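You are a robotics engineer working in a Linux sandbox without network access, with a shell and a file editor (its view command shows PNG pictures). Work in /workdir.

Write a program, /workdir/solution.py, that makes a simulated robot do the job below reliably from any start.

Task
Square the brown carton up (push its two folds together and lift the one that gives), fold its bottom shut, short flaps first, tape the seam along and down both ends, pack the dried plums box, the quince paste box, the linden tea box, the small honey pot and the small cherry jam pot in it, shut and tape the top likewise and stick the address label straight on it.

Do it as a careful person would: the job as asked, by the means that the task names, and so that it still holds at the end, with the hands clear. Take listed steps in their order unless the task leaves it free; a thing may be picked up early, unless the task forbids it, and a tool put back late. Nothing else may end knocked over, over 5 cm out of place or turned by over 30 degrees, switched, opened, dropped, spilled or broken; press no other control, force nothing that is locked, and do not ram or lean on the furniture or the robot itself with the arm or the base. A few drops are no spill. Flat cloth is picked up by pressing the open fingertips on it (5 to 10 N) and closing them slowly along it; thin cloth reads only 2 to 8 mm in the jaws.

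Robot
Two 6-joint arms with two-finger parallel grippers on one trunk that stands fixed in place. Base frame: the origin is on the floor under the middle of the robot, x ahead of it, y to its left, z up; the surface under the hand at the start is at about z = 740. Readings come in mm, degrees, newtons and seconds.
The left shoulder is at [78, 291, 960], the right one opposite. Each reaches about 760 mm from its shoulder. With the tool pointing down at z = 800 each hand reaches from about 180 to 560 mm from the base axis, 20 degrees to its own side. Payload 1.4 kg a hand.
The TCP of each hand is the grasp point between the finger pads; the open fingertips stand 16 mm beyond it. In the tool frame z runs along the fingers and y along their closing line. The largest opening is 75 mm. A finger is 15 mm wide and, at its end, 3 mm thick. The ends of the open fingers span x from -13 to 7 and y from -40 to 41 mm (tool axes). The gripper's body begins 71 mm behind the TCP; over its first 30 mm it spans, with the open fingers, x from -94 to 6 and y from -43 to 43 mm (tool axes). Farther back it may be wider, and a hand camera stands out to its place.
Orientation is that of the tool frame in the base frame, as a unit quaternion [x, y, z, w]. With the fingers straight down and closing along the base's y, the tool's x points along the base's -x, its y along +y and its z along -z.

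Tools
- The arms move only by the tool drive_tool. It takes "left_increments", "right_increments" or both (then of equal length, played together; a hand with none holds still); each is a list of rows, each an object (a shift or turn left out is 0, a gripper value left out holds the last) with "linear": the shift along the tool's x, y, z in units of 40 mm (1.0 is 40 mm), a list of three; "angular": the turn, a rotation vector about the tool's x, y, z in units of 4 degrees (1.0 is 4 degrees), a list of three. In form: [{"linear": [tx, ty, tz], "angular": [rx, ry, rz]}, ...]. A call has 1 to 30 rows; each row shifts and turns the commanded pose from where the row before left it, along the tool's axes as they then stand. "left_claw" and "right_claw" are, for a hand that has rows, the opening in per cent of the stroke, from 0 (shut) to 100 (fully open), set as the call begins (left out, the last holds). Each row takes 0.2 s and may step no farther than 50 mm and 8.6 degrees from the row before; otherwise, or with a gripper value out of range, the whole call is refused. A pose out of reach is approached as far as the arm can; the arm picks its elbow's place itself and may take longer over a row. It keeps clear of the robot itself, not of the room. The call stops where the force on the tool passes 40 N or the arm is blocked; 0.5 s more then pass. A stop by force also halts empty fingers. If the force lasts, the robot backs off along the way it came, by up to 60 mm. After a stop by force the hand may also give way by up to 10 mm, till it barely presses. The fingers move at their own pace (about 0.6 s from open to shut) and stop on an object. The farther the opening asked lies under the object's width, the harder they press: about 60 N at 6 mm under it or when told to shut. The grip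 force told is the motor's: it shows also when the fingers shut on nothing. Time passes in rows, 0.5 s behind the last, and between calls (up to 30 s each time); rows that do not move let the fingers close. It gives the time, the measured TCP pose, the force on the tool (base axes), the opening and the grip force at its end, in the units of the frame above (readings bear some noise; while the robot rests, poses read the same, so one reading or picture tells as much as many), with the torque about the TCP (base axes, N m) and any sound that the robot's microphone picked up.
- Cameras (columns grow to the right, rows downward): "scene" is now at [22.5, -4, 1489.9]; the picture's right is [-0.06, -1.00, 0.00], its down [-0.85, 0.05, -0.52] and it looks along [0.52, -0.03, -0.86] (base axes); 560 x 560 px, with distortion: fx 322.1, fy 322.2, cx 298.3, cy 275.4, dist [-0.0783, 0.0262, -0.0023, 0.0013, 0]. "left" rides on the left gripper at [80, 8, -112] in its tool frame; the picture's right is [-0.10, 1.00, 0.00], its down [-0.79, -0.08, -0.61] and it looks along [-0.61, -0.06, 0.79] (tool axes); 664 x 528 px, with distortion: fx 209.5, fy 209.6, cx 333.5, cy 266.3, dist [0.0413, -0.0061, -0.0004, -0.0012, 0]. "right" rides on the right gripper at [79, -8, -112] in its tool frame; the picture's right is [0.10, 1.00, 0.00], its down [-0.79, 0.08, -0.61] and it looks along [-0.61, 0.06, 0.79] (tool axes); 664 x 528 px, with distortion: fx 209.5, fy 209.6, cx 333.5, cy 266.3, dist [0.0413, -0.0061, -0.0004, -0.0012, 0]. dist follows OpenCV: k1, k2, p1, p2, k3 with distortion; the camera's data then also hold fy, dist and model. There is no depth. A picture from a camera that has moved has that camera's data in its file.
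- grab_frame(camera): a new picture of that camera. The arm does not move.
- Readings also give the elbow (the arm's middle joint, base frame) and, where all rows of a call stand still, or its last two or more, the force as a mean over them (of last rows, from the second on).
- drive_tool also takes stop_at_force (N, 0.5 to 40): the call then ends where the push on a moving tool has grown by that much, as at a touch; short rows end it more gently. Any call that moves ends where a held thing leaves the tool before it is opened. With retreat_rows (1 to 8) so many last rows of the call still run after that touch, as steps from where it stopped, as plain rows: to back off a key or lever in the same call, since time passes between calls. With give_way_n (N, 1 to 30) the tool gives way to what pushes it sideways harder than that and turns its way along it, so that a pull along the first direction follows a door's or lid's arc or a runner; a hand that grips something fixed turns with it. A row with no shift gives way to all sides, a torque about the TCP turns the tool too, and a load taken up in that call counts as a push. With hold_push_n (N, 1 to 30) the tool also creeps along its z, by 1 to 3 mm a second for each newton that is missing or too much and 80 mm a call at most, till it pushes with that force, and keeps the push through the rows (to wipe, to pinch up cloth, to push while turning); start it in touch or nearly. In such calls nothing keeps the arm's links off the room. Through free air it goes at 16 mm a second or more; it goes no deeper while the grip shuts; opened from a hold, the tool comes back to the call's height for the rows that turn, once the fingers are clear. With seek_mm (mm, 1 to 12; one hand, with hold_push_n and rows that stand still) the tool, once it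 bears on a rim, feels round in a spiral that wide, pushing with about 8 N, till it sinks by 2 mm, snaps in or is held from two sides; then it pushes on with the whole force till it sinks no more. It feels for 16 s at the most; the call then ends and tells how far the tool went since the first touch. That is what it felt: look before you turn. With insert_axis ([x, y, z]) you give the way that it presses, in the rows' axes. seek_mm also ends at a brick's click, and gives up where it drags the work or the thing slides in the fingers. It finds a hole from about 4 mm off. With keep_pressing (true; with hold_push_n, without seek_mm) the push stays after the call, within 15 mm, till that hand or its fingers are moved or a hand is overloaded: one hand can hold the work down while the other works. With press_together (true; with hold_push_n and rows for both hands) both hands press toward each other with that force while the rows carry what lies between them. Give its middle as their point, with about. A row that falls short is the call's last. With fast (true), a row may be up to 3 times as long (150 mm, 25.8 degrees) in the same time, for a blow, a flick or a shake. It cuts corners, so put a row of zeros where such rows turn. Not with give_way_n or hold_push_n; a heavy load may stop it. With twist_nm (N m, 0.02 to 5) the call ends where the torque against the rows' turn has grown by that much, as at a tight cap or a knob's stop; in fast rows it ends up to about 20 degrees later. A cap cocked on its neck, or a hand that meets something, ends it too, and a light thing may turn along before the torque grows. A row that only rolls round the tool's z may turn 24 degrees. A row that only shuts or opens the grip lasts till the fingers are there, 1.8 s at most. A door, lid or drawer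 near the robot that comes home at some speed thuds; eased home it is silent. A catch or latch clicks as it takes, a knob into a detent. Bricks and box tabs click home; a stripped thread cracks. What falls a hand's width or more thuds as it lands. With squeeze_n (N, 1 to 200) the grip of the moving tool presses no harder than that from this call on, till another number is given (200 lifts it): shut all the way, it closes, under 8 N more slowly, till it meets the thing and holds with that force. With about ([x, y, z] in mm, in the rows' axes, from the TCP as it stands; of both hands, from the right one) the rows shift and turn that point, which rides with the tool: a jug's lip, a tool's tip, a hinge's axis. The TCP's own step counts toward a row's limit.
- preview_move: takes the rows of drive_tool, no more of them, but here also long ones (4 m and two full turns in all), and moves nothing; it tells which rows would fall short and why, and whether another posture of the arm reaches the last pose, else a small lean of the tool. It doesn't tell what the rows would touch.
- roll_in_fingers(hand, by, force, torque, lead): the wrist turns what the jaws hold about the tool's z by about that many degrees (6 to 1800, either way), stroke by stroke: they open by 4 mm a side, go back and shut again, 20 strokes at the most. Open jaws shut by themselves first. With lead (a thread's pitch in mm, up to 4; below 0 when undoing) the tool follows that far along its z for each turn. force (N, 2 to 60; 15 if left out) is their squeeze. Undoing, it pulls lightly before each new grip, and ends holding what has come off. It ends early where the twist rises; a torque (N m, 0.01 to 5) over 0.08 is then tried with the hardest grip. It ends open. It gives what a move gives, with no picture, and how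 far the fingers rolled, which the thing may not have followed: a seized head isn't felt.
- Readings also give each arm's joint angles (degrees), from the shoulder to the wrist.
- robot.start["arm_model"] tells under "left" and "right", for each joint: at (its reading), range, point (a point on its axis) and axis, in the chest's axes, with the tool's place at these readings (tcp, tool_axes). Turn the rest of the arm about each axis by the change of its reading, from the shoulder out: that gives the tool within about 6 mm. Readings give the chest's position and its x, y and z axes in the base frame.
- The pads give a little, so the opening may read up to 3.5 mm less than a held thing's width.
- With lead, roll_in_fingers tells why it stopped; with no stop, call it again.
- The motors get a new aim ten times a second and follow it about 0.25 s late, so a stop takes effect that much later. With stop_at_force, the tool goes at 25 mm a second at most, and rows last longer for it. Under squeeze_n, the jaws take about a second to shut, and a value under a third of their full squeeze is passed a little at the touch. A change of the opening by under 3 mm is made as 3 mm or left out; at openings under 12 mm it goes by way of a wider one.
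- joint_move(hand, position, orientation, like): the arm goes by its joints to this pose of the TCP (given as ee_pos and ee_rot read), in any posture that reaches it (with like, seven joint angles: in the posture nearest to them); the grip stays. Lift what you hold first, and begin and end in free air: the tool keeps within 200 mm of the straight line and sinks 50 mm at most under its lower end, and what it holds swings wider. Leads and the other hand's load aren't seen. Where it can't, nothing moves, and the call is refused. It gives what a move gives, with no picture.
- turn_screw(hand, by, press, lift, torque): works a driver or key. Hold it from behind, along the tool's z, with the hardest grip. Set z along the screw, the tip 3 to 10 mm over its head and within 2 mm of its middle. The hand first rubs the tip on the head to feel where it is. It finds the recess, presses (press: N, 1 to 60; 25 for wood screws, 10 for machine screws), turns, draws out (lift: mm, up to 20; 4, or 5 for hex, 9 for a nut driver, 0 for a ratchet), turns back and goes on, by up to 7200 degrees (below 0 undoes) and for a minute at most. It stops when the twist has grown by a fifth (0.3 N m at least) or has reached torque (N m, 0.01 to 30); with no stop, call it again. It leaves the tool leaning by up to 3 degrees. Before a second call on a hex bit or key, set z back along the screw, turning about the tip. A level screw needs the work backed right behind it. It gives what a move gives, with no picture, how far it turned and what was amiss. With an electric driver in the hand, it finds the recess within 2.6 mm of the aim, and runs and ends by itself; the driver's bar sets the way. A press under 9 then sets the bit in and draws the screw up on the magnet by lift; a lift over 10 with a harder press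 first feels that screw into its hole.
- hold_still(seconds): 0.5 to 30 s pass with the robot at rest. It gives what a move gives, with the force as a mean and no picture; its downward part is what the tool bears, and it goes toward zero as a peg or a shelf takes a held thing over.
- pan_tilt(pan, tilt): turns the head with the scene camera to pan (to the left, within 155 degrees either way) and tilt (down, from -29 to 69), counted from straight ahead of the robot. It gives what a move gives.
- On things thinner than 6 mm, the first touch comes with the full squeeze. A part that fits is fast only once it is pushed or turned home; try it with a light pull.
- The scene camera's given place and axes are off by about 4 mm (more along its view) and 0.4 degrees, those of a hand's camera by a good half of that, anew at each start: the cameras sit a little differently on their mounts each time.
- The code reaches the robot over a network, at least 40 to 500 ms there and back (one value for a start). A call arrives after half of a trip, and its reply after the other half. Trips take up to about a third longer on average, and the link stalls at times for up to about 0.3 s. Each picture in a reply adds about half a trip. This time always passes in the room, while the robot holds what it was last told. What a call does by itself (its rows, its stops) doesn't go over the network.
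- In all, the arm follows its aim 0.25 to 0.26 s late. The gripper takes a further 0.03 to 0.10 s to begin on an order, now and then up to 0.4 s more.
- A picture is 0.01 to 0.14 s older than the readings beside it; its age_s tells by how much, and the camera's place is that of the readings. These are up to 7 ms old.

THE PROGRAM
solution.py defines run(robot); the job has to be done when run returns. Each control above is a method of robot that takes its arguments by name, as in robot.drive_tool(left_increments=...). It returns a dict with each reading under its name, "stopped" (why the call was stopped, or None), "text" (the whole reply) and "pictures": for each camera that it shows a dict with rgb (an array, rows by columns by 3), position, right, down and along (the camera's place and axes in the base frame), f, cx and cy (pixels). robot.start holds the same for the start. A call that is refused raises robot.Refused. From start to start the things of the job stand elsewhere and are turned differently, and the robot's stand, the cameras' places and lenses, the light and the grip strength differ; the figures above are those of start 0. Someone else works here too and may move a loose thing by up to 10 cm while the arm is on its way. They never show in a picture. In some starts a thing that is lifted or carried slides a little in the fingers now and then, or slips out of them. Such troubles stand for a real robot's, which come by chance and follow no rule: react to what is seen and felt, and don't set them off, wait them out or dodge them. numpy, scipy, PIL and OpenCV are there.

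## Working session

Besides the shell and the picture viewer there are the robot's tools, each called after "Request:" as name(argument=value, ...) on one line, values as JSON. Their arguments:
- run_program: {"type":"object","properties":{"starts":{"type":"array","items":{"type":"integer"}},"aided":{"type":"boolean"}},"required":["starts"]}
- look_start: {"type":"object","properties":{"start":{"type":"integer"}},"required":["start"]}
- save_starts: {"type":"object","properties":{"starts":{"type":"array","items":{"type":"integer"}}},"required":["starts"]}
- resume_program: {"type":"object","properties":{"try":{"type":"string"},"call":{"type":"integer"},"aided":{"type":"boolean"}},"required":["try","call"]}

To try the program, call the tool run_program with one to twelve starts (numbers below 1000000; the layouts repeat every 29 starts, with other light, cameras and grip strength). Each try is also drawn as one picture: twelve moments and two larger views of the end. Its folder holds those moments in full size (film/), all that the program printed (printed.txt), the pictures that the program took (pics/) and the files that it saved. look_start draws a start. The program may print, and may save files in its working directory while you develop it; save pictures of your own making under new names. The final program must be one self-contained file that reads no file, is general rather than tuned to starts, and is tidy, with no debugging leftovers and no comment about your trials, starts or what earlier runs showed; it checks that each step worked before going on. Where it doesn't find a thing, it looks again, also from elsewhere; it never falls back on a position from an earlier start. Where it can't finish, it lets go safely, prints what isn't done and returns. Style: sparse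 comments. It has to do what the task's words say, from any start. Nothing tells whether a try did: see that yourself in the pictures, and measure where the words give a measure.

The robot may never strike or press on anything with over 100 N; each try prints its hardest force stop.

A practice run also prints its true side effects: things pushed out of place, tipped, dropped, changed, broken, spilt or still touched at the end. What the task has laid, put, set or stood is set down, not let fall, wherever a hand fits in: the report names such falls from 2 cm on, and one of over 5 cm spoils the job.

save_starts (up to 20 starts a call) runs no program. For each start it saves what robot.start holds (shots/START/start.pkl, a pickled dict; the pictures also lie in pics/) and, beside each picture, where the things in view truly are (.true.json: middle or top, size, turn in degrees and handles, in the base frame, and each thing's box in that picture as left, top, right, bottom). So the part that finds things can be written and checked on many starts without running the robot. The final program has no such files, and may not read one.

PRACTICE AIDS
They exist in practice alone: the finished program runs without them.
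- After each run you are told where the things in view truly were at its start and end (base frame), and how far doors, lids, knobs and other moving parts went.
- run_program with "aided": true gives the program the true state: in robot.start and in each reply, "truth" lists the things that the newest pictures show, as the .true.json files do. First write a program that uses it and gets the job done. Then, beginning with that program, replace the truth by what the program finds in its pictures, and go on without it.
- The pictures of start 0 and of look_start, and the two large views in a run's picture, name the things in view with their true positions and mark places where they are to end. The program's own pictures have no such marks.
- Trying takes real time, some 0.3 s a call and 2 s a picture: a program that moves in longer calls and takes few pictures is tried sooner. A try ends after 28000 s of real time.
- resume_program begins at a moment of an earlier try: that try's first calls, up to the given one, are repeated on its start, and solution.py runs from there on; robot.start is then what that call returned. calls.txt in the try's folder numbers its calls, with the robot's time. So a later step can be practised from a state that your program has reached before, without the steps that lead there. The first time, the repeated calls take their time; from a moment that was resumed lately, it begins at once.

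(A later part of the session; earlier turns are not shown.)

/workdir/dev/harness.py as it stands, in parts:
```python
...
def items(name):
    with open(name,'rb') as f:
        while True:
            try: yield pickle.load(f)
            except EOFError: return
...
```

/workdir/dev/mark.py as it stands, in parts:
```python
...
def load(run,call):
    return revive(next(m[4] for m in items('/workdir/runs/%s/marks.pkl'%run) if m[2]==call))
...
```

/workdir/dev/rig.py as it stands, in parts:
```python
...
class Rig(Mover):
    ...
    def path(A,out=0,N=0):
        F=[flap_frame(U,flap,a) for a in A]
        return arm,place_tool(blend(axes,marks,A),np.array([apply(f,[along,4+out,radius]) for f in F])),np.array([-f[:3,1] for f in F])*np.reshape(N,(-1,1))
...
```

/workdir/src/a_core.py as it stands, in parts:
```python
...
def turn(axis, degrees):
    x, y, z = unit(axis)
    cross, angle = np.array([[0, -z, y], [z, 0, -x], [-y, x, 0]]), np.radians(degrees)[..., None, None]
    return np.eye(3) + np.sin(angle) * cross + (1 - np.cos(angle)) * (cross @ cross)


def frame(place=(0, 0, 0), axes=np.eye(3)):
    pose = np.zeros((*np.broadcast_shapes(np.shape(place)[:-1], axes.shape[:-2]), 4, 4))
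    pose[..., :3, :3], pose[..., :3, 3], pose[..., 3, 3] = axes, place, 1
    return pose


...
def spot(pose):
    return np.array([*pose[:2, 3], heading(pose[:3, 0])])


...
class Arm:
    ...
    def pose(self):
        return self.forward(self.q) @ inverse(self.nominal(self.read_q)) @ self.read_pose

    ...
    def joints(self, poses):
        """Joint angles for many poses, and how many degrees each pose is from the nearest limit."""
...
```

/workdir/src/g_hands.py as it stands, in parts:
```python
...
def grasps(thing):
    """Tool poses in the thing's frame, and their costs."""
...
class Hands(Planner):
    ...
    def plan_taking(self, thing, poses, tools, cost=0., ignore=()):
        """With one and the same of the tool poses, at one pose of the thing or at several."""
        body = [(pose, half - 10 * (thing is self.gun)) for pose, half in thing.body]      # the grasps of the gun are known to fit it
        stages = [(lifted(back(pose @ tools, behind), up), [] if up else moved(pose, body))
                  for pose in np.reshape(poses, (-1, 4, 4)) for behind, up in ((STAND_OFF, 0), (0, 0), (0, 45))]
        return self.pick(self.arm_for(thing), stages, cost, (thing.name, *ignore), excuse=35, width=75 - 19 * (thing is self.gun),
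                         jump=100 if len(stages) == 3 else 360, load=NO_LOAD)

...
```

```bash
cd /workdir && cat src/j_job.py; cat dev/mark.py; cat src/f_plan.py
```

```text
from i_taping import *


# ---------------------------------------------------------------- the job

# in the carton: the fingertips' x and y, what the thing rests on, the hand's lean to the side, how far the thing reaches past the tips
SLOTS = {'dried plums box': (-28, -36, 0, -20, 22), 'linden tea box': (-28, 24, 0, 5, 20), 'honey pot': (30, -33, 0, -20, 0),
         'cherry jam pot': (30, 24, 0, 5, 0), 'quince paste box': (-26, 20, 43, 2, -20)}
PACKING_LEAN, PACKING_DEPTH, FLOOR = 12, 14, 7 - OUTSIDE[2]
LABEL_HALF, LABEL_FREE = 57, 97
DABS = xyz([12, 0, -11, -22, -33, -43, -50, -50, -50, 22, 32, 42, 50, 50, 50], [0, 24, -24, 0, 24, -24, -26, 0, 26, -24, 24, 0, 26, 0, -26], 0)


def packing_grasps(thing):
    grasp = tip_at([-SLOTS[thing.name][4], 0, thing.size[2] - PACKING_DEPTH], turn(Y, -PACKING_LEAN) @ DOWN)
    return frame(axes=turn(Z, np.arange(0, 360, 15 if thing.round else 180))) @ grasp


def lowering(box, thing, lean, sway, share):
    """The tool on its way from above the flaps (share 0) down to the thing's slot (1)."""
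    x, y, bed, side, _ = SLOTS[thing.name]
    below = thing.size[2] - PACKING_DEPTH
    bottom = FLOOR + bed + 1 + below * np.cos(np.radians(side)) + thing.size[1] / 2 * np.sin(np.radians(abs(side)))
    top, entry = HALF[2] + FLAP + below + 24, max(40, bottom + 25)
    place = [np.interp(share, [0, .6, .85, 1], values) for values in ([x * .6, x, x, x], [y * .3, y * .7, y, y], [top, entry, bottom + 18, bottom])]
    late = np.minimum(share / .6, 1)
    return box @ tip_at(xyz(*place), turn(X, sway + (side - sway) * late) @ turn(Z, 180 * (x < 0)) @ turn(Y, (lean - PACKING_LEAN) * late - lean) @ DOWN)


def laying(site, height, out=0):
    """The label's frame at the fingertips. Its far end meets the carton first and stays there while the hand comes down."""
    reach = np.sqrt(LABEL_FREE ** 2 - np.minimum(height, 66) ** 2) if not out else LABEL_FREE + out
    return site @ frame(xyz(LABEL_HALF - reach, 0, height), turn(Y, 32))


class Job(Taper):
    def __init__(self, robot):
        super().__init__(robot)
        self.mishaps, self.nearest_first = (Trouble, robot.Refused, ValueError, cv2.error), self.goods
        self.packed, self.label_pinch, self.label_site, self.label_askew, self.dabbed = set(), None, None, 0, False

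    def reserve_gun_park(self):
        gun, movable = self.gun, [thing.name for thing in self.goods if thing.round] + ['carton']
        gun.set_aside = self.gun_site([self.choose_grasp(gun, *grasps(gun)), TAPING_GRASP], movable)
        self.reserved = moved(gun.set_aside, [(pose, half + 18) for pose, half in gun.body])
        self.nearest_first = sorted(self.goods, key=lambda thing: thing.pose[0, 3])
        return True

    def set_aside(self, thing, only_if_free=False):
        """Moves one of the goods out of the way, or nearer, if need be."""
        self.see(thing)
        arm, here = self.arm_for(thing), spot(thing.pose)
        side, lane = SIGN[arm.side], LANE[arm.side]
        if thing.set_aside is not None and np.linalg.norm(gap(thing.set_aside, thing.pose)[:2]) < 25:
            return True
        clear = self.gauge(thing.body, list(self.blocks), 99, self.reserved)(here)[0] > 0
        if clear and side * here[1] > lane - 20 and self.plan_taking(thing, thing.pose, packing_grasps(thing))[0] > 7:
            return True
        if self.plan_taking(thing, thing.pose, *grasps(thing))[0] < (7 if only_if_free else 5) and (only_if_free or self.coax(thing)):
            return only_if_free
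        grasp = self.choose_grasp(thing, *grasps(thing))
        places = ways(range(200, 640, 15), np.arange(200, 660, 15) * side, range(0, 360, 30)).T
        cost = np.clip(lane + 30 - side * places[:, 1], 0, None) * 2 + np.linalg.norm(places[:, :2] - here[:2], axis=1) * .1
        cost += np.clip(np.linalg.norm(places[:, :2] - arm.points[0, :2], axis=1) - 440, 0, None)
        thing.set_aside = self.free_site(thing, places, cost, [grasp, packing_grasps(thing)])
        self.take_up(thing, grasp)
        self.put_down(arm, thing.set_aside)

    def move_gun(self, home=False):
        goal = self.gun.origins[0] if home else self.gun.set_aside
        self.see(self.gun)
        if (np.abs(gap(self.gun.pose, goal)[[0, 1, 5]]) < [20, 20, 10]).all():
            self.reserved = []
            return True
        self.carry_gun(goal)

    def plan_packing(self, box, thing):
        lean, sway = ways((12, 20, 28, 36), (0, -10, -20, -30))
        stages = [(lowering(box, thing, lean, sway, share), panels(box, self.angles)) for share in (0, .2, .4, .6, 1)]
        room, way = self.pick(self.arm_for(thing), stages, lean * .1 + np.abs(sway - SLOTS[thing.name][3]) * .1, width=thing.size[1] + 4)
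        return room + 3, lean[way], sway[way]

    def pack(self, thing):
        self.see_box()
        if thing.name in self.packed:
            if self.find(self.look(), thing) is None:
                return True
            self.packed.remove(thing.name)
        for flap in FLAPS if self.setbacks else ():
            if self.angles[flap] > 7:
                self.bend_out(flap)
        arm = self.arm_for(thing)
        lean, sway = self.ready(lambda box: self.plan_packing(box, thing), [390, 0, 90])
        self.see(thing)
        grips = packing_grasps(thing)
        if self.plan_taking(thing, thing.pose, grips)[0] < 2:
            thing.set_aside = None
            return self.set_aside(thing) and False
        self.take_up(thing, self.choose_grasp(thing, grips))
        path = lowering(self.box, thing, lean, sway, np.linspace(0, 1, 21))
        self.come(arm, path[0])
        self.check_held(arm)
        self.push((arm, path[:18]))
        self.settle(arm, times=2)
        self.push((arm, path[18:]))
        self.packed.add(thing.name)
        self.grip(arm, arm.width + 9, squeeze_n=200)
        arm.hold(None)
        self.slide(arm, back(path[-1], 18), *path[12::-2])

    def plan_dabs(self, box, site, poses=()):
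        """The right hand presses the label's middle while the left is at these poses, then the rest."""
        (axes, cost), left = pressing((0, 12, 24, 36)), [self.balls_at(self.left, pose, width=10)[0] for pose in poses]
        stages = [(tip_at(apply(site, DABS[0] + Z * 30), axes), left[:1]), (tip_at(apply(site, DABS[0]), axes), left + solid(box))]
        room, way = self.pick(self.right, stages + [(tip_at(point, axes), solid(box)) for point in apply(site, DABS[[6, 8, 12, 14]])], cost, press=7)
        return room, tip_at(apply(site, DABS), axes[way])

    def plan_label(self, box, pinch):
        """Along the seam, on the far flap if there is room."""
        sites = box @ frame(xyz(0, [-33, 33], OUTSIDE[2]), turn(Z, 180))
        poses = np.array([laying(sites, height, out) @ pinch for height, out in ((100, 0), (66, 0), (6, 0), (10, 30), (46, 60))])
        room, side = self.pick(self.left, [(pose, solid(box)) for pose in poses], np.array([0, 14]), excuse=20, width=10)
        spare, dabs = self.plan_dabs(box, sites[side], poses[2:, side]) if room >= 0 else (room, None)
        return min(room, spare, (ROOMY, 5)[side]), sites[side], dabs

    def take_label(self):
        """By the edge that overhangs the feeder, once the carton stands ready for it."""
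        label, left = self.label, self.left
        self.see(label)
        dip, slant, flip = ways((25, 33, 41), (0, -15, 15, -30, 30), (0, 180))
        pinches = tip_at(np.zeros(3), turn(Z, slant) @ pointing(X, Z) @ turn(Z, flip))
        grips = frame(xyz(13 - LABEL_HALF - 7 * np.abs(np.sin(np.radians(slant))), 0, 75), turn(Y, dip)) @ pinches
        lifting = frame([[-5, 0, 20], [-10, 0, 50], [-20, 0, 110]])
        stages = [(label.pose @ shift @ grips, moved(label.pose, label.body[:1])) for shift in (frame(-X * 35), np.eye(4), *lifting[1:])]
        room, way = self.pick(left, stages, (dip - 25) * .3 + np.abs(slant) * .15, [label.name], excuse=20, width=24)
        enough(room, 'take the label')
        self.reserved = moved(self.gun.origins[0], [(pose, half + 25) for pose, half in self.gun.body])
        self.ready(lambda box: self.plan_label(box, pinches[way]), [450, -60, 120], (150, 180, 48))
        self.see(label)
        pose = label.pose
        self.grip(left, 24)
        self.come(left, pose @ frame(-X * 35) @ grips[way])
        self.confirm(left, label)
        self.slide(left, pose @ frame(-X * 20) @ grips[way], pose @ grips[way], mm=5)
        self.settle(left)
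        self.grip(left, 0)
        self.label_pinch = pinches[way]
        self.slide(left, *pose @ lifting @ grips[way], mm=4)

    def inspect_label(self, pinch):
        """The tool's pose on the label, which may have slid in the fingers."""
        def model(values):
            near = held @ stand(*values[:3], 0) @ frame(axes=turn(X, values[3]) @ turn(Y, values[4] * .5))
            far = near @ frame(X * 50, turn(Y, values[4] * .8))
            return [block(part @ frame(X * 25), [50, 76, .4]) for part in (near, far)]

        held = self.left.pose @ inverse(pinch)
        outlooks = self.outlooks(self.right, apply(held, X * 50), 200, 320, (10, 10, 0))
        if not len(outlooks):
            return pinch
        eyes = apply(inverse(held), (self.right.forward(outlooks) @ self.right.lens)[:, :3, 3]) - X * 50
        self.travel(self.right, outlooks[(eyes @ [.3, 0, 1] / np.linalg.norm(eyes, axis=1)).argmax()])
        with self.left.as_if(load=NO_LOAD):
            view = self.look('right')
        view.tints['white'] = cv2.morphologyEx(view.tint('white'), cv2.MORPH_CLOSE, np.ones((7, 7)))      # fills in the print
        fits = [fit([view], model, [0, 0, yaw, 0, 12], [6, 6, 8, 2, 4], 'white', (16, 10, 6, 4, 3), step=4) for yaw in (0, 12, -12)]
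        values, share = max(fits, key=lambda found: found[1])
        if share < .3:
            self.label_pinch = None
            raise Trouble('the label is not in the hand')
        return inverse(stand(*values[:3], 0)) @ pinch if share > .7 and (np.abs(values[:3]) > [10, 7, 3]).any() else pinch

    def lay_label(self):
        """Leaves the right hand on the label's middle, and gives its poses for the rest."""
        left, right = self.left, self.right
        if self.label_pinch is None:
            self.take_label()
        room, site, dabs = self.plan_label(self.box, self.label_pinch)
        enough(room, 'lay the label')
        left.load = np.array([[x, 0, 70, 32.] for x in (-16, 14)])
        self.come(left, laying(site, 100) @ self.label_pinch)
        pinch = self.inspect_label(self.label_pinch)
        left.hold(None)
        self.slide(left, *laying(site, np.arange(100, 65, -6)) @ pinch)
        self.settle(left)
        self.label_site, left.asked = inverse(self.box) @ site, 10
        self.push((left, laying(site, np.arange(62, 5, -4)) @ pinch))
        self.touch_label(dabs[0])
        self.lean_on(right, 0, 8)
        self.grip(left, 10)
        self.slide(left, laying(site, 10, 30) @ pinch, mm=3)
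        self.slide(left, laying(site, 46, 60) @ pinch)
        self.park(left)
        self.lean_on(right, 8, 0)
        return dabs[1:]

    def touch_label(self, pose):
        self.grip(self.right, 0)
        self.come(self.right, lifted(pose, 30))
        self.slide(self.right, pose, mm=4)

    def find_label(self):
        site = self.box @ self.label_site
        values, share = fit([self.look()], lambda v: [block(site @ stand(*v, 0), [114, 76, .4])], np.zeros(3), [12, 12, 8], 'white', (10, 6, 4, 3, 2), step=4)
        if share < .5:
            raise Trouble('the label is not seen on the carton')
        self.label_askew = abs(values[2])
        return site @ stand(*values, 0)

    def stick_label(self):
        self.see_box()
        if self.label_site is None:
            dabs = self.lay_label()
        else:
            site = self.find_label()
            if self.dabbed:
                return True
            _, dabs = self.plan_dabs(self.box, site)
            self.touch_label(dabs[0])
        for dab in dabs:
            way = route([self.right.goal, lifted(self.right.goal, 16), lifted(dab, 16)], 8) + list(lifted(dab, [12, 8, 4, 0, 0, 0, 0, 0, 0]))
            self.push((self.right, way, np.outer(np.r_[np.zeros(len(way) - 5), 4, 7, 7, 3, 0], -Z)), rest=0)
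        self.dabbed = True
        self.slide(self.right, lifted(dabs[-1], 35))

    def empty(self, arm, elsewhere):
        thing = arm.thing
        if thing:
            self.check_held(arm)
            places = ways(range(200, 640, 15), np.arange(100, 660, 15) * SIGN[arm.side], range(0, 360, 30)).T
            self.put_down(arm, self.free_site(thing, places, np.abs(np.abs(places[:, 1]) - 400), [arm.grasp]) if elsewhere else thing.origins[-1])
        elif np.abs(arm.aim - PARKED).max() > 3:
            self.release(arm, min(75, arm.width + 25) if arm.width > arm.asked + 1.2 else arm.asked, 50)

    def let_go(self):
        """Puts down what is held and gets both hands clear."""
        arms = sorted(self.arms.values(), key=lambda arm: arm.thing is not None)
        for arm in arms:
            arm.bias = np.zeros(6)
        with suppress(*self.mishaps):
            self.drive({arm: [arm.aim] for arm in arms}, {arm: [np.zeros(6)] for arm in arms})
        for arm in arms:
            for elsewhere in False, True, True:
                with suppress(*self.mishaps):
                    self.empty(arm, elsewhere)
                    break
            with suppress(*self.mishaps):
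                self.park(arm)

    def attempt(self, name, step, *details):
        """Each step first looks whether it is done, so it is repeated till it says so."""
        reason, self.setbacks = 'it does not come out right', 0
        for _ in range(11):
            try:
                if step(*details):
                    return
            except self.mishaps as trouble:
                reason, self.setbacks = trouble, self.setbacks + 1
                print('%.0f s: starting over to %s (%s).' % (self.reply['time'], name, reason))
                self.let_go()
                if self.left.thing or self.right.thing:
                    break
        raise Trouble(reason)

    def steps(self):
        def closing(end):
            yield 'fold the short flaps of the ' + end, self.fold_short
            yield 'fold a long flap of the ' + end, self.fold_long, (0, 1), [470, -115, 98]
            yield 'fold the other long flap of the ' + end, self.fold_long, (0, -1), [490, -135, 132]
            yield 'tape the ' + end, self.tape_up, [490, -135, 132]

        yield 'find the things', self.survey
        yield 'find a place for the tape gun', self.reserve_gun_park
        for only_if_free, thing in itertools.product((True, False), self.nearest_first):
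            yield 'move the %s out of the way' % thing.name, self.set_aside, thing, only_if_free
        yield 'move the tape gun out of the way', self.move_gun
        yield 'square the carton up', self.square_up
        yield 'stand the carton up', self.stand_up
        yield from closing('bottom')
        yield 'turn the carton over', self.turn_over
        for thing in self.goods:
            yield 'pack the ' + thing.name, self.pack, thing
        yield from closing('top')
        yield 'stick the label on', self.stick_label
        yield 'put the tape gun back', self.move_gun, True


def run(robot):
    job = Job(robot)
    steps = job.steps()
    for name, *step in steps:
        try:
            job.attempt(name, *step)
        except Trouble as trouble:
            print('Not done: %s (%s).' % (name, trouble))
            for later in dict.fromkeys(step[0] for step in steps):
                print('Not done: %s.' % later)
            return
    print('Done.' if job.label_askew < 5 else 'Not done: the label is stuck on, but %.0f degrees askew.' % job.label_askew)
"""load(run_start, call) -> Dry job at that checkpoint"""
import sys; sys.path[:0]=['/workdir/src','/workdir/dev']
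from dry import *
from harness import items,unpack_picture
import __main__
__main__.Refused=type("Refused",(Exception,),{"__module__":"__main__"})
def revive(blob,cls=Dry):
    j=cls(Mock(pickle.load(open('/workdir/shots/12/start.pkl','rb')))); saved=pickle.loads(blob)
    for t,new in zip([saved['gun'],saved['label'],*saved['goods']],all_things()):
        vars(t).update({k:v for k,v in vars(new).items() if k not in vars(t) or k in('marks','body','second','tint','sign','close')})
    for h in SIDES: vars(saved['arms'][h]).update({k:v for k,v in vars(j.arms[h]).items() if k not in vars(saved['arms'][h])})
    vars(j).update(saved); j.notes=[]; return j
def load(run,call):
    return revive(next(m[4] for m in items('/workdir/runs/%s/marks.pkl'%run) if m[2]==call))
def describe(R): z=R[:3,2]; return '(lean %.0f to %.0f, x to %.0f/%.0f)'%(np.degrees(np.arccos(-z[2])),heading(z),heading(R[:3,0]),np.degrees(np.arcsin(R[2,0])))
from e_eyes import *


# ---------------------------------------------------------------- planning

ROOMY, GOOD = 22, 11      # room, roughly in mm to spare
EASY, UNEASE = np.array([0, 30, 90, 20, 90, 0]), np.array([0, .005, .005, .01, .015, .005])
CELL, ORIGIN = 4, np.array([0, -900])
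CHART = grid(np.arange(0, 1100, CELL), np.arange(-900, 900, CELL), TABLE, 0)


def around(wish, reach=(150, 180, 30)):
    """Places (x, y, yaw) about a wished one, and their costs."""
    offsets = ways(*[np.arange(-r, r + 1, step) for r, step in zip(reach, (15, 15, 6))]).T
    return wish + offsets, np.linalg.norm(offsets * [1, 1, 2.5], axis=1)


def screen(point, normal, thick=16):
    """An upright partition that keeps two hands apart."""
    return block(frame(point + Z * 200, turn(Z, heading(normal))), [thick, 420, 600])


def blend(axes, marks, values):
    return Slerp(marks, Rotation.from_matrix(axes))(np.clip(values, marks[0], marks[-1])).as_matrix()


class Planner(Eyes):
    setbacks = 0      # in the present step; they make the choices vary

    def clearance(self, arm, q, near, ignore, excuse):
        """The hand works close to the near blocks, and may touch them with what lies within excuse of its tip. Near balls are the other arm."""
        balls = arm.balls(q)
        away = np.linalg.norm((hand_balls(arm.width)[:, :3] - TIP)[:, ::2], axis=1)
        spare = np.r_[np.full(LINK_BALLS, 4), np.interp(away, [0, 80], [16, 6]), np.full(len(arm.load), 24)]
        excused = spare + np.pad(99 * (away < excuse), (LINK_BALLS, len(arm.load)))
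        room = [self.self_room(arm, q) * 3 + 6, self.distance(balls, (*ignore, 'table')), (box_distance(balls, *self.blocks['table'][0]) + spare).min(-1)]
        if arm.press or arm.weight > 2:
            lead = arm.give(q, Z * (arm.weight - arm.press), arm.middle)
            sent = q + lead * MOST_LEAD / np.abs(lead).max(-1, keepdims=True, initial=MOST_LEAD) * 1.15
            room += [self.self_room(arm, sent) * 3 + 12] + [ball_distance(arm.balls(sent), b) - 20 for b in near if not isinstance(b, tuple)]
        room += [(box_distance(balls, *b) + excused).min(-1) if isinstance(b, tuple) else ball_distance(balls, b) - 25 for b in near]
        return np.min(room, 0)

    def pick(self, arm, stages, cost=0., ignore=('carton',), excuse=10, width=0, jump=100, **state):
        """The room of the best way through some stages, and its index. A stage is (a tool pose for each way, what is near)."""
        q, reach = arm.joints(np.reshape(np.broadcast_arrays(*[poses for poses, _ in stages]), (len(stages), -1, 4, 4)))
        room = np.minimum(reach.min(0) * 1.5, ROOMY) - 99 * (np.abs(np.diff(q, axis=0)).max((0, 2), initial=0) > jump)
        cost = cost + np.abs(q - EASY).mean(0) @ UNEASE + self.dice.uniform(0, 2 * self.setbacks, len(room))

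        def loss(ways):
            return (ROOMY - room[ways]) ** 2 / 20 + cost[ways]

        order = np.argsort(loss(slice(None)))
        best, least = order[0], np.inf
        with arm.as_if(**state):
            for some in np.split(order[room[order] > -2][:700], range(8, 700, 50)):
                for row, (_, near), arm.width in zip(q, stages, np.broadcast_to(width, len(stages))):
                    some = some[loss(some) < least]
                    if len(some):
                        room[some] = np.minimum(room[some], self.clearance(arm, row[some], near, ignore, excuse))
                if len(some) and loss(some).min() < least:
                    best, least = some[loss(some).argmin()], loss(some).min()
        return room[best], best

    def stroke(self, arm, keys):
        """Room and tool axes for the closed tip at each key (a place, what is near), turning as little as it can."""
        layers, total = [], 0
        for place, near in keys:
            q, reach = arm.joints(tip_at(place, ATTITUDES))
            some = np.flatnonzero((reach > 1) & (ATTITUDES[:, 2, 2] < -.45))
            if not len(some):
                return -99, None
            with arm.as_if(width=0):
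                room = np.minimum(np.minimum(reach[some] * 1.5, ROOMY), self.clearance(arm, q[some], near, ('carton',), 10))
            kept = np.argsort(2 * np.abs(q[some] - EASY) @ UNEASE - room)[:400]
            some, room, before = some[kept], room[kept], None
            if layers:
                change = np.linalg.norm((q[some, None] - layers[-1][1]) * [1, 1, 1, 1, 1, .6], axis=-1)
                steps = total + (change / 15) ** 2
                before, total = steps.argmin(1), steps.min(1)
            total = total + (ROOMY - room) ** 2 / 10
            layers.append((some, q[some], before, room))
        index, axes, least = total.argmin(), [], ROOMY
        for some, _, before, room in layers[::-1]:
            axes.insert(0, ATTITUDES[some[index]])
            least, index = min(least, room[index]), None if before is None else before[index]
        return least, np.array(axes)

    def balls_at(self, arm, poses, **state):
        """The room that the arm takes at the poses, and where it is commanded to so as to bear its load there."""
        with arm.as_if(**state):
            q, arm.load = arm.joints(poses)[0], arm.load - [0, 0, 0, 10]      # the robot's own margin does not apply to a load
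            balls = arm.balls(q)
            if not arm.weight:
                return balls
            arm.load = NO_LOAD
            return np.hstack([balls, arm.balls(q + arm.give(q, Z * arm.weight * 1.2, arm.middle))])

    def gauge(self, body, ignore, overhang, reserved=()):
        """A function that tells how far a body, stood at places (x, y, yaw), keeps from other things and from the table's edge."""
        blocks = [b for name, blocks in self.blocks.items() if name not in (*ignore, 'table') for b in blocks] + list(reserved)
        pose, half = self.table
        chart = overhang - box_distance(CHART, pose, half + Z * 999)
        for pose, half in blocks:
            chart = np.minimum(chart, box_distance(CHART + [0, 0, max(0, pose[2, 3] - half[2] - TABLE), 0], pose, half))
        points = np.vstack([apply(pose, ways(*[np.linspace(-h, h, int(h / 14) + 2) for h in half[:2]], [0]).T) for pose, half in body])

        def leeway(places):
            x, y, yaw = np.reshape(places, (-1, 3)).T
            spots = np.c_[x, y][:, None] + points[:, :2] @ turn(Z, -yaw)[:, :2, :2]
            cells = np.clip(np.rint((spots - ORIGIN) / CELL).astype(int), 0, np.array(chart.shape) - 1)
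            return chart[cells[..., 0], cells[..., 1]].min(1)

        return leeway

    def site(self, leeway, places, cost, judge, tries=50):
        """The cheapest free place where the judge finds good room, or else the roomiest: its room and its pose."""
        free = leeway(places)
        places = places[free > 4][np.argsort((cost + 3 * np.clip(30 - free, 0, None))[free > 4])]
        best, promise = (-99, None), np.full(len(places), -999.)
        tried, covered = np.zeros((2, len(places)), bool)
        for count in range(min(tries * 4, len(places))):
            if best[0] >= max(GOOD - count * 2 / tries, 6):
                break
            climbing = covered.all() or count > tries / 2 and count % 2
            i = np.where(tried, -np.inf, promise).argmax() if climbing else covered.argmin()
            room, distance = judge(stand(*places[i])), np.linalg.norm((places - places[i]) * [1, 1, 2.5], axis=1)
            if room > best[0] + .3:
                best = room, stand(*places[i])
            tried[i], promise = True, np.maximum(promise, room - distance / 3)
            covered |= distance < np.clip((GOOD - room) * 2.5, 20, 70)
        return best

    def way(self, leeway, start, end):
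        """Places along a free way from one pose to another, in short steps."""
        start, end = spot(start), spot(end)
        end[2] = start[2] + wrap(end[2] - start[2])
        vias = start + (end - start) * self.dice.uniform(size=(600, 3)) + self.dice.normal(size=(600, 3)) * [50, 50, 8]
        vias[0] = (start + end) / 2
        lengths = np.linalg.norm(np.array([vias - start, vias - end]) * [1, 1, 2.5], axis=-1)
        least, best = np.minimum(leeway([start, end]) - 1, 10), (-np.inf, None)
        for i in np.argsort(lengths.sum(0)):
            steps = (lengths[:, i] // 7 + 2).astype(int)
            places = np.vstack([np.linspace(start, vias[i], steps[0]), np.linspace(vias[i], end, steps[1])[1:]])
            spare = (leeway(places) - np.minimum(10, np.minimum(least[0] + np.arange(len(places)), least[1] + np.arange(len(places))[::-1]))).min()
            best = max(best, (spare, places), key=lambda b: b[0])
            if spare >= 0:
                break
        if best[0] < -14:
            raise Trouble('no free way for the carton')
        return best[1]
```

```bash
cd /workdir && export OMP_NUM_THREADS=1 OPENBLAS_NUM_THREADS=1 && grep -n "def all_things" -A45 src/*.py | cut -c1-220; cat > /tmp/g400.py <<'EOF'
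import sys; sys.path[:0]=['/workdir/src','/workdir/dev']
from mark import *
print([m[:3] for m in items('/workdir/runs/111_start400/marks.pkl')][-12:])
j=load('111_start400',1109)
g=j.gun; print(spot(g.pose), g.size, g.body, spot(g.set_aside), [spot(o) for o in g.origins], j.table)
print(j.plan_taking(g,g.pose,*grasps(g)), j.plan_taking(g,g.pose,TAPING_GRASP))
tools=grasps(g)[0]
print(j.right.joints(g.pose@tools)[1].round(1))
for along in (-40,-25,-12,0,12,25):
  for lean in (-60,-45,-30,-17,0,20,35,50):
    for sway in (0,15,-15,30,-30):
      for flip in (0,180):
        t=frame(xyz(along,0,26),turn(Y,-lean)@turn(X,sway)@DOWN@turn(Z,flip))
        r=j.plan_taking(g,g.pose,t)[0]
        if r>0: print(along,lean,sway,flip,round(r,1))
EOF
timeout 200 python3 /tmp/g400.py 2>&1 | tail -70 | cut -c1-600
```

```text
src/e_eyes.py:32:def all_things():
src/e_eyes.py-33-    """The goods come in the order of packing."""
src/e_eyes.py-34-    around = range(0, 360, 8)
src/e_eyes.py-35-    return (Thing('tape gun', 'red', [cuboid([-88, -10, 14.5], [40, 9, 43.5]), *drum(100, 26, 36.5, 53, 54)],
src/e_eyes.py-36-                  [cuboid([-88, -12, 14], [50, 12, 44]), cuboid([50, -24, 0], [150, 76, 56]), cuboid([150, -45, 0], [219, 5, 58])], around,
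src/e_eyes.py-37-                  weight=4.5, middle=(76, 14, 34)),
src/e_eyes.py-38-            Thing('address label', 'white', [cuboid([-57, -38, 74.8], [57, 38, 75.2])],
src/e_eyes.py-39-                  [cuboid([-40, -60, 0], [86, 60, 75]), cuboid([-57, -38, 70], [0, 38, 75])], around,
src/e_eyes.py-40-                  ('slate', grid([45, 65, 75], [-50, -44, 44, 50], 73).reshape(-1, 3))),
src/e_eyes.py-41-            packet('dried plums box', 'purple', 85, 52, 36), packet('linden tea box', 'green', 75, 50, 40),
src/e_eyes.py-42-            pot('honey pot', 'yellow'), pot('cherry jam pot', 'red'), packet('quince paste box', 'yellow', 75, 48, 28))
src/e_eyes.py-43-
src/e_eyes.py-44-
src/e_eyes.py-45-LEAFLET = [block(frame(axes=turn(Y, 28)) @ frame([1, 0, 149]), [2, 420, 298])]
src/e_eyes.py-46-LOOK_UP = unit([0, -.37, 1])      # the middle of what the fingers leave clear of a hand camera's picture
src/e_eyes.py-47-ATTITUDES = np.concatenate([turn(level(way), lean) @ DOWN @ turn(Z, np.arange(0, 360, 15))
src/e_eyes.py-48-                            for lean in range(0, 85, 12) for way in np.arange(0, 360, 360 / max(1, round(lean / 2.6)))])
src/e_eyes.py-49-PARKED = np.array([-60., -10, 85, 78, 90, 0])
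src/e_eyes.py-50-
src/e_eyes.py-51-
src/e_eyes.py-52-# ---------------------------------------------------------------- looking
src/e_eyes.py-53-
src/e_eyes.py-54-def diverse(postures, start, count):
src/e_eyes.py-55-    """Some of the postures that differ most, in an order that is short to go through."""
src/e_eyes.py-56-    scaled, picked = postures / [20, 20, 25, 25, 20, 50], []
src/e_eyes.py-57-    for _ in range(min(count, len(postures))):
src/e_eyes.py-58-        picked.append(np.linalg.norm(scaled[:, None] - scaled[picked], axis=-1).min(1).argmax() if picked else
src/e_eyes.py-59-                      np.abs(scaled - scaled.mean(0)).sum(1).argmin())
src/e_eyes.py-60-    while picked:
src/e_eyes.py-61-        start = postures[picked.pop(np.abs(postures[picked] - start).max(1).argmin())]
src/e_eyes.py-62-        yield start
src/e_eyes.py-63-
src/e_eyes.py-64-
src/e_eyes.py-65-class Eyes(Mover):
src/e_eyes.py-66-    def __init__(self, robot):
src/e_eyes.py-67-        super().__init__(robot)
src/e_eyes.py-68-        self.greens, self.head, self.head_error, self.table, self.leaflet = {}, None, np.zeros(6), None, None
src/e_eyes.py-69-        self.scene, self.drawings = (None, None), []
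src/e_eyes.py-70-        self.gun, self.label, *self.goods = all_things()
src/e_eyes.py-71-        self.base, self.opening, self.box, self.sealed = None, 2, None, False
src/e_eyes.py-72-        self.angles, self.seen = dict.fromkeys(FLAPS, 0.), dict.fromkeys(FLAPS, 0.)
src/e_eyes.py-73-
src/e_eyes.py-74-    def look(self, camera='scene'):
src/e_eyes.py-75-        if camera != 'scene':
src/e_eyes.py-76-            self.wait(.5)
src/e_eyes.py-77-        elif self.scene[0] is self.reply:
-25 -17 -30 180 13.5
-25 0 -15 0 5.1
-25 0 -15 180 17.4
-25 0 -30 0 1.9
-25 0 -30 180 13.5
-25 20 -15 0 17.2
-25 20 -15 180 18.0
-25 20 -30 0 13.6
-25 20 -30 180 12.5
-25 35 -15 0 20.5
-25 35 -15 180 12.7
-25 35 -30 0 15.7
-25 50 -15 0 22.0
-25 50 -30 0 19.4
-12 -30 -30 180 8.9
-12 -17 -15 180 6.6
-12 -17 -30 180 13.5
-12 0 -15 180 16.4
-12 0 -30 0 1.4
-12 0 -30 180 13.5
-12 20 -15 0 16.1
-12 20 -15 180 18.0
-12 20 -30 0 13.6
-12 20 -30 180 12.5
-12 35 -15 0 20.5
-12 35 -15 180 8.6
-12 35 -30 0 15.7
-12 50 -15 0 22.0
-12 50 -30 0 17.6
0 -30 -30 180 8.9
0 -17 -15 180 3.0
0 -17 -30 180 13.5
0 0 -15 180 15.3
0 0 -30 0 1.4
0 0 -30 180 13.5
0 20 -15 0 15.0
0 20 -15 180 18.0
0 20 -30 0 13.6
0 20 -30 180 12.5
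0 35 -15 0 20.5
0 35 -15 180 7.4
0 35 -30 0 15.7
0 50 -15 0 22.0
0 50 -30 0 13.9
12 -30 -30 180 8.9
12 -17 -30 180 13.5
12 0 -15 180 14.1
12 0 -30 180 13.5
12 20 -15 0 13.6
12 20 -15 180 18.0
12 20 -30 0 9.9
12 20 -30 180 12.5
12 35 -15 0 20.5
12 35 -15 180 7.4
12 35 -30 0 15.7
12 50 -15 0 22.0
12 50 -30 0 11.3
25 -30 -30 180 10.0
25 -17 -30 180 13.5
25 0 -15 180 12.5
25 0 -30 180 13.5
25 20 -15 0 11.8
25 20 -15 180 18.0
25 20 -30 0 7.4
25 20 -30 180 12.0
25 35 -15 0 20.1
25 35 -15 180 6.0
25 35 -30 0 15.7
25 50 -15 0 22.0
25 50 -30 0 10.0
```

```bash
cd /workdir && grep -n -B6 -A3 "roller has left" runs/111_start320/log.txt runs/111_start383/log.txt | cut -c1-260 | head -60; cat /tmp/p9.py | head -30
```

```text
runs/111_start320/log.txt-195-  688  1104      (-98,3,64)R (-69,1,63)R (-43,-0,63)R (-23,0,63)R (-7,1,63)R
runs/111_start320/log.txt-196-  698  1121      (20,2,63)R (31,2,64)R (47,-0,64)R (66,1,64)R (82,1,63)R
runs/111_start320/log.txt-197-  699  1122      (88,2,64)
runs/111_start320/log.txt-198-  700  1122      (93,3,64)
runs/111_start320/log.txt-199-  701  1123      (106,0,56)
runs/111_start320/log.txt-200-  702  1124      (104,2,49)
runs/111_start320/log.txt:201:  702  1124 TROUBLE Trouble('the roller has left the carton') roll:133<lay_tape:185<tape_up:219<attempt:255
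runs/111_start320/log.txt-202-  705  1124    truth snap [527.0, -150.0] 139 bb=90 fb=90 ft=-0 lb=90 lt=1 lw=90
runs/111_start320/log.txt-203-  706  1126   put tape gun [ 534.4 -565.1   40.5]
runs/111_start320/log.txt-204-   TEXT 709 heard: snap
--
runs/111_start383/log.txt-175-  722  1405       l lean_on:87<lay_tape:176<tape_up:219<attempt:255 [410. -87. 929.] err [-11.   9.  -1.   2.   3.  -0.] lag 19
runs/111_start383/log.txt-176-  730  1423      (19,2,62)R (29,2,62)R (54,3,62)R (68,1,62)R (83,1,61)R
runs/111_start383/log.txt-177-  731  1424      (90,3,61)
runs/111_start383/log.txt-178-  732  1426      (94,4,61)
runs/111_start383/log.txt-179-  733  1427      (104,1,60)
runs/111_start383/log.txt-180-  734  1428      (105,1,49)
runs/111_start383/log.txt:181:  734  1428 TROUBLE Trouble('the roller has left the carton') roll:133<lay_tape:185<tape_up:219<attempt:255
runs/111_start383/log.txt-182-  737  1428    truth snap [505.0, -172.0] 138 bb=90 fb=90 ft=2 lb=90 lt=0 lw=90
runs/111_start383/log.txt-183-  738  1432   put tape gun [ 290.  -644.4   19.7]
runs/111_start383/log.txt-184-   TEXT 741 heard: snap
--
runs/111_start383/log.txt-204-  811  1570      (-87,4,63)R (-62,1,63)R (-42,3,62)R (-22,0,62)R (-6,2,63)R
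runs/111_start383/log.txt-205-  812  1572       l lean_on:87<lay_tape:176<tape_up:219<attempt:255 [ 425. -100.  926.] err [-10.  13.  -4.   2.   3.  -0.] lag 16
runs/111_start383/log.txt-206-  820  1590      (19,2,62)R (34,2,62)R (48,1,62)R (69,1,62)R (86,3,61)R
runs/111_start383/log.txt-207-  821  1592      (89,4,62)
runs/111_start383/log.txt-208-  822  1593      (94,3,61)
runs/111_start383/log.txt-209-  823  1594      (111,8,32)
runs/111_start383/log.txt:210:  823  1594 TROUBLE Trouble('the roller has left the carton') roll:133<lay_tape:182<tape_up:219<attempt:255
runs/111_start383/log.txt-211-  826  1594    truth snap [518.0, -185.0] 139 bb=90 fb=90 ft=1 lb=90 lt=0 lw=90
runs/111_start383/log.txt-212-  827  1598       r let_go:241<attempt:260 [ 322.  -13. 1031.] err [ -2.   0. -22.  -2.   1.   1.] lag 47
runs/111_start383/log.txt-213-  827  1598   put tape gun [ 293.5 -646.8   19. ]
import pickle,numpy as np,sys
np.set_printoptions(precision=1,suppress=True,linewidth=200)
T=pickle.load(open('/workdir/runs/%s/trace.pkl'%sys.argv[1],'rb'))
for t in T:
    if int(sys.argv[3])<=t[0]<=int(sys.argv[4]): a=t[3][sys.argv[2]]; print(t[0],t[2][:28],'aim',a[0],'q-aim',a[2]-a[0],'lead',a[1],'w %.0f'%a[3],a[4],'err',a[4]-a[5],'F',np.array(a[6]))
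```

```bash
cd /workdir && export OMP_NUM_THREADS=1 OPENBLAS_NUM_THREADS=1 && grep -n "OUTSIDE *=\|OUTSIDE,.*=\|HALF *=" src/*.py | head -4; timeout 200 python3 /tmp/g400.py 2>&1 | head -12 | cut -c1-900; for r in 290 312 320 343 345 361 380 381 383 386 391 400; do echo == $r; grep -E '^ +[0-9]+ +[0-9]+ +\(-?[0-9]+,' runs/111_start$r/log.txt | awk '{n=NF; s=""; for(i=3;i<=NF;i++) s=s" "$i; print s}' | grep -A9 -E '\((7|8)[0-9],-?[0-9]+,[56][0-9]\)R?$' | tr '\n' '|' | cut -c1-900; echo; done
```

```text
src/c_carton.py:6:HALF = np.array([111.7, 76.5, 50.5])      # to the middle of the card; x runs along the seam
src/c_carton.py:8:OUTSIDE = HALF + CARD / 2
[(1515.8, [196.6, 546.0, 1111.2, 196.0, -530.5, 1114.1], 906), (1615.8, [400.6, 25.8, 897.6, 194.9, -531.6, 1117.0], 964), (1625.1, [197.7, 542.7, 1116.0, 194.2, -531.7, 1117.6], 969), (1696.8, [403.5, -56.3, 912.4, 193.2, -531.8, 1120.3], 1011), (1707.3, [196.7, 545.4, 1116.8, 193.1, -531.7, 1120.5], 1017), (1733.3, [498.7, -126.8, 939.6, 193.0, -531.7, 1121.1], 1029), (1808.6, [193.5, 543.5, 1111.3, 196.5, -528.0, 1113.1], 1080), (1860.7, [193.2, 544.2, 1113.4, 200.3, -527.0, 1114.0], 1109), (1864.6, [193.2, 544.2, 1113.5, 199.9, -526.8, 1114.1], 1115), (1868.4, [193.2, 544.2, 1113.5, 199.8, -526.8, 1114.5], 1121), (1872.2, [193.2, 544.2, 1113.6, 199.9, -526.8, 1115.1], 1127), (1875.9, [193.2, 544.2, 1113.6, 200.0, -526.6, 1115.4], 1133)]
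[ 494.  -678.7   33.2] [138.  24.  30.] [(array([[  1.,   0.,   0., -19.],
       [  0.,   1.,   0.,   0.],
       [  0.,   0.,   1.,  29.],
       [  0.,   0.,   0.,   1.]]), array([69., 12., 15.])), (array([[  1.,   0.,   0., 100.],
       [  0.,   1.,   0.,  26.],
       [  0.,   0.,   1.,  28.],
       [  0.,   0.,   0.,   1.]]), array([50., 50., 28.])), (array([[  1. ,   0. ,   0. , 184.5],
       [  0. ,   1. ,   0. , -20. ],
       [  0. ,   0. ,   1. ,  29. ],
       [  0. ,   0. ,   0. ,   1. ]]), array([34.5, 25. , 29. ]))] [ 455. -640.   30.] [array([ 368.1, -347.3,    0.1]), array([ 460.5, -641.6,   29.8]), array([ 457.7, -642.6,   30.3])] (array([[  1. ,   0. ,   0. , 598.4],
       [ -0. ,   1. ,   0. , -49.8],
== 290
 (17,2,64)R (32,2,64)R (47,-1,65)R (69,1,65)R (82,1,65)R| (88,2,65)| (92,2,65)| (98,1,65)R| (103,1,65)| (104,0,67)| (104,-2,75)| (126,-6,69) (131,0,53) (130,-1,40)| (131,-3,41) (126,-2,41) (125,-1,42) (124,-1,44) (124,-1,44)R| (124,0,36) (123,0,29)R (124,1,23) (123,2,15)R (123,2,7)| (124,2,7) (125,2,7)|--| (15,1,63)R (30,1,64)R (46,1,64)R (66,2,64)R (80,1,64)R| (87,2,64)| (90,2,64)| (98,1,64)R| (100,-1,65)| (98,-1,69)| (118,-3,69) (130,-1,53) (129,-1,38)| (129,-2,39) (126,-2,41) (123,-1,41) (121,-1,41) (121,-0,41)R| (121,1,37) (121,2,26)R (121,2,20) (120,3,14) (120,3,7)R| (121,3,6) (123,3,5)| (137,4,5) (153,1,6)|

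== 312
 (17,3,63)R (31,1,63) (48,2,63)R (63,1,64)R (81,-0,64)R| (86,2,64)| (92,2,64)R| (96,2,64)| (103,1,64)| (103,1,66)| (103,-0,71)| (125,-6,70) (131,-3,54) (129,-2,41)| (129,-2,38) (128,-2,39) (122,-1,42) (121,-0,43) (120,0,43)R| (120,1,36) (121,1,28)R (120,2,21) (120,2,15) (120,2,8)R| (121,2,7) (123,3,5)|--| (15,3,62)R (30,3,62)R (44,1,63)R (65,3,63)R (80,1,64)R| (88,2,64)| (90,2,64)| (95,2,64)R| (100,2,64)| (101,1,65)| (104,-2,71)| (127,-7,69) (132,-1,48) (129,-2,39)| (128,-3,40) (126,-1,40) (122,-0,40) (121,-0,40) (120,1,40)R| (120,1,38) (120,1,30)R (120,1,22) (120,3,13)R (120,2,7)| (121,2,7) (122,2,5)|

== 320
 (17,3,64)R (30,1,64) (47,-1,65)R (65,-0,65)R (82,0,63)R| (87,1,64)| (92,1,64)| (98,2,64)R| (97,0,68)| (99,0,69)| (114,-1,73) (128,1,59) (128,-1,43)| (130,-3,41) (129,-4,42) (123,-1,47) (122,-0,46) (120,1,45)| (116,7,30) (116,7,29) (116,6,24) (117,5,18) (117,5,13)| (118,4,12) (120,4,10)| (137,5,5) (153,2,6)|--| (20,2,63)R (31,2,64)R (47,-0,64)R (66,1,64)R (82,1,63)R| (88,2,64)| (93,3,64)| (106,0,56)| (104,2,49)| (-128,1,-7) (-126,-1,7) (-123,-2,7) (-123,-1,7)| (-122,1,16)R (-122,2,23)| (-122,2,34)R (-123,1,44)| (-128,2,41)| (-133,-6,62) (-118,-0,62)R (-103,-1,66)| (-104,-2,66) (-104,-2,66) (-103,-1,65) (-102,1,64) (-102,1,64)|--| (18,2,63)R (34,-0,64)R (47,1,64) (64,0,63)R (83,1,64)R| (88,1,64)| (92,1,64)R| (98,0,64)| (101,-1,67)| (99,-0,69)| (118,-2,72) (132,-1,58) (131,-2,42)| (131,-4,41) (127,-2,41) (122,0,42) (116,3,44) (116,4,43)| (115,5,37)R (115,5,32)R (115,6,25) (116,7,18) (115,7

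== 343
 (15,2,62)R (28,1,63) (46,-1,64)R (61,0,65)R (75,-1,67)R| (83,0,67)| (89,0,67)| (93,-0,68)R| (100,0,68)| (100,-0,68)| (102,-2,78)| (124,-6,67) (130,-1,53) (128,-2,42)| (127,-3,42) (124,-2,44) (123,-2,45) (122,-3,47) (122,-3,47)R| (121,-0,36)R (121,0,28) (121,-0,24) (121,0,16)R (121,0,9)| (122,-0,8) (123,1,7)| (131,9,8) (148,5,7)|--| (13,4,62)R (27,4,63)R (42,1,64)R (63,0,65)R (78,-2,66)R| (84,-0,67)| (88,-0,67)| (92,-1,67)R| (97,-0,68)| (98,-1,68)| (101,-3,75)| (122,-5,71) (129,-0,55) (128,-2,43)| (127,-2,41) (121,-1,42) (120,-2,42) (120,-2,43) (119,-1,44)| (118,-0,41)R (118,1,32)R (119,1,24) (118,1,17)R (119,2,11)| (119,3,9) (122,2,8)| (131,8,8) (150,2,9)|

== 345
 (16,2,63)R (28,1,64) (45,-1,65)R (63,0,66)R (79,-1,66)R| (85,-0,66)| (90,1,67)| (95,-0,66)R| (101,0,67)| (100,0,70)| (101,-0,80)| (123,-4,70) (131,-0,54) (129,-2,41)| (129,-3,42) (125,-2,44) (121,-0,46) (121,0,46) (120,1,46)| (120,2,38)R (120,2,34)R (120,2,26) (120,1,19) (120,3,13)R| (120,2,11) (122,2,10)|--| (13,1,63)R (28,1,64)R (44,1,64)R (63,-0,65)R (79,-0,65)R| (84,0,65)| (89,1,65)| (95,0,66)R| (95,-1,69)| (94,-0,76)| (116,-3,75) (128,-1,59) (127,-1,41)| (128,-2,41) (125,-2,43) (119,-1,45) (119,-1,45) (119,-0,45)| (118,1,40)R (119,3,30)R (118,3,23) (119,3,18) (118,3,11)R| (119,2,11) (120,2,11)| (131,5,11) (148,3,10)|

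== 361
 (21,4,62)R (34,3,62) (49,1,62)R (64,1,61)R (82,3,62)R| (88,4,62)| (95,2,63)R| (100,1,63)| (102,-3,64)| (99,0,69)| (107,11,67) (137,-3,53) (136,-7,37)| (136,-8,38) (132,-5,39) (122,2,40) (121,3,41) (120,4,41)| (120,4,34)R (120,3,27)R (120,3,21) (120,3,16) (120,4,9)R| (121,4,8) (121,3,8)| (136,6,3) (154,2,4)|--| (16,3,62)R (30,2,62)R (50,1,62)R (64,2,62)R (81,4,62)R| (85,5,62)| (90,4,62)| (97,2,63)R| (100,-2,64)| (97,1,64) (97,1,65)| (101,1,68) (102,1,69)| (-130,1,5) (-126,1,4) (-124,0,4)R (-124,0,4)| (-124,0,11) (-124,0,23)R| (-124,1,32) (-124,1,41)R| (-129,1,43)|--| (15,4,62)R (32,1,62)R (48,0,62)R (63,0,62)R (81,4,63)R| (85,5,63)| (90,4,63)| (99,2,63)R| (100,-1,65)| (101,-2,70)| (104,-4,73) (114,1,70) (128,1,55) (129,-1,39)| (130,-2,39) (127,-1,39) (120,0,41) (120,1,41) (119,2,40)| (118,2,34)R (118,3,29)R (118,4,21) (118,4,15) (118,4,10)R| (119,5,6) (121,4,5)| (141,2,6) (153,3,7)|

== 380
 (18,1,64)R (28,-0,65) (48,-1,65)R (66,-1,66)R (82,-1,65)R| (86,1,66)| (94,1,66)R| (97,1,66)| (104,0,66)| (101,-1,70)| (104,-1,72)| (122,-1,75) (130,2,57) (130,-2,45)| (130,-3,43) (126,-1,42) (122,-0,48) (122,1,47) (121,1,47)| (121,4,35)R (120,4,30) (120,4,26) (120,3,20) (120,5,14)R| (121,4,14) (122,2,14)|--| (15,1,65)R (29,-1,65)R (46,-1,66)R (64,-0,65)R (83,0,65)R| (86,1,65)| (92,1,65)| (97,1,65)R| (96,0,69)| (95,3,72)| (121,-3,70) (132,0,58) (129,-1,40)| (130,-3,41) (125,-2,44) (122,-0,46) (121,0,46) (121,1,46)| (120,2,37)R (121,2,29)R (121,2,25) (121,2,18) (121,2,11)R| (122,1,10) (123,1,10)| (135,8,6) (155,1,10)|

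== 381
 (12,-1,66)R (27,-1,67)R (44,-2,67)R (63,-1,68)R (78,0,68)R| (83,1,68)| (89,1,67)| (96,1,67)R| (101,1,67)| (102,-2,68)| (103,-2,72)| (125,-6,66) (133,-1,54) (131,-3,42)| (128,-3,42) (124,-3,44) (124,-3,44) (123,-3,45) (122,-2,45)R| (122,-1,42) (122,1,27)R (122,2,22) (122,1,14)R (122,1,9)| (123,0,8) (125,0,8)| (130,7,7) (151,2,9)|--| (13,-0,65)R (25,0,66)R (45,-3,66)R (64,-3,67)R (79,-3,67)R| (86,-1,67)| (89,0,68)| (95,0,67)R| (98,-0,67)| (101,-2,68)| (104,-3,76)| (124,-4,70) (130,-1,52) (128,-1,40)| (127,-3,43) (124,-3,44) (123,-4,44) (122,-3,44) (121,-3,45)R| (120,-1,42) (120,3,30)R (120,3,23) (120,2,18) (120,2,9)R| (122,2,8) (123,2,7)| (133,9,7) (152,3,7)|

== 383
 (18,4,62)R (32,3,62)R (51,1,61)R (67,3,61)R (85,1,61)R| (90,3,61)| (94,3,61)R| (99,3,62)| (102,-1,64)| (99,1,66)| (117,-0,69) (132,1,57) (131,-1,37)| (132,-2,38) (129,-2,40) (122,0,42) (122,1,43) (121,1,43)| (118,6,30) (118,6,24) (118,6,20) (118,7,15) (117,7,7)| (118,6,6) (120,6,4)|--| (19,2,62)R (29,2,62)R (54,3,62)R (68,1,62)R (83,1,61)R| (90,3,61)| (94,4,61)| (104,1,60)| (105,1,49)| (-125,2,-1) (-124,0,4) (-122,0,3) (-121,0,3)| (-121,0,9)R (-121,1,25)R| (-121,1,35)R (-122,1,46)| (-126,-0,49)| (-133,-3,63) (-117,2,61) (-102,-1,66)|--| (19,2,62)R (34,2,62)R (48,1,62)R (69,1,62)R (86,3,61)R| (89,4,62)| (94,3,61)| (111,8,32)| (-135,-1,7) (-124,-3,7) (-122,-2,7)R (-122,-2,7)| (-122,1,20)R (-121,1,24)| (-122,2,34)R (-122,2,35)| (-127,3,39)| (-131,-1,61) (-119,0,61) (-101,0,67)| (-103,-0,68) (-101,0,65) (-102,1,65) (-102,0,64) (-102,1,63)| (-90,0,63)R (-65,1,63)R (-44,3,62)R (-20,3,62)R (-7

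== 386
 (15,3,64)R (31,-0,65)R (46,-3,66)R (66,-0,66)R (79,0,67)R| (83,-0,67)| (92,0,67)| (98,0,67)R| (98,-2,69)| (100,-2,71)| (115,1,73) (130,-0,60) (129,-1,42)| (128,-3,42) (127,-3,43) (123,-2,45) (123,-1,45) (117,5,45)| (117,4,39) (117,3,33) (117,3,26)R (117,4,20) (117,5,12)R| (118,7,9) (119,6,8)| (135,6,11) (152,2,9)|--| (12,2,63)R (27,1,64)R (45,-4,65)R (64,-1,66)R (78,-1,67)R| (84,1,67)| (90,1,67)| (93,1,67)R| (99,0,67)| (99,-2,68)| (104,-8,78)| (125,-6,74) (129,1,53) (129,-1,41)| (128,-2,42) (125,-1,42) (122,-1,43) (122,-2,44) (121,-2,46)| (120,-0,45)R (121,1,29)R (121,2,24) (120,2,17)R (121,2,10)| (122,2,8) (123,1,7)|

== 391
 (16,3,63)R (26,2,64) (47,0,65)R (62,-1,65)R (81,-0,66)R| (86,1,66)| (91,2,66)| (96,1,66)R| (99,-2,67)| (97,-0,73)| (114,-3,71) (129,-2,59) (127,0,41)| (127,-1,40) (126,-1,40) (122,-1,43)R (122,-1,44) (121,-0,44)| (121,0,40) (120,3,28)R (120,3,21) (119,3,16) (119,3,12)R| (120,2,10) (121,2,7)| (136,4,5) (152,2,7)|--| (17,-0,63)R (30,2,64)R (45,0,64)R (65,1,65)R (82,-1,65)R| (86,1,65)| (92,1,65)| (97,1,65)R| (98,-1,67)| (98,-3,73)| (115,-2,71) (131,0,55) (130,-3,41)| (130,-4,41) (125,-3,42) (122,-1,43) (122,0,42) (121,0,42)| (121,1,36)R (121,1,29) (121,1,22) (121,2,16) (121,4,9)R| (121,3,6) (122,3,5)| (134,5,7) (152,2,10)|

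== 400
 (19,1,63)R (33,3,63)R (52,2,63)R (70,3,62)R (85,2,62)R| (91,3,62)| (96,3,61)R| (101,2,62)| (104,-2,64)| (101,2,67)| (122,-4,67) (135,-0,54) (135,-2,35)| (135,-4,36) (131,-3,38) (125,-1,45) (125,-0,45) (124,1,44)R| (124,4,28)R (124,4,23) (124,4,16) (124,4,14) (124,4,5)R| (125,3,5) (126,2,5)|
```

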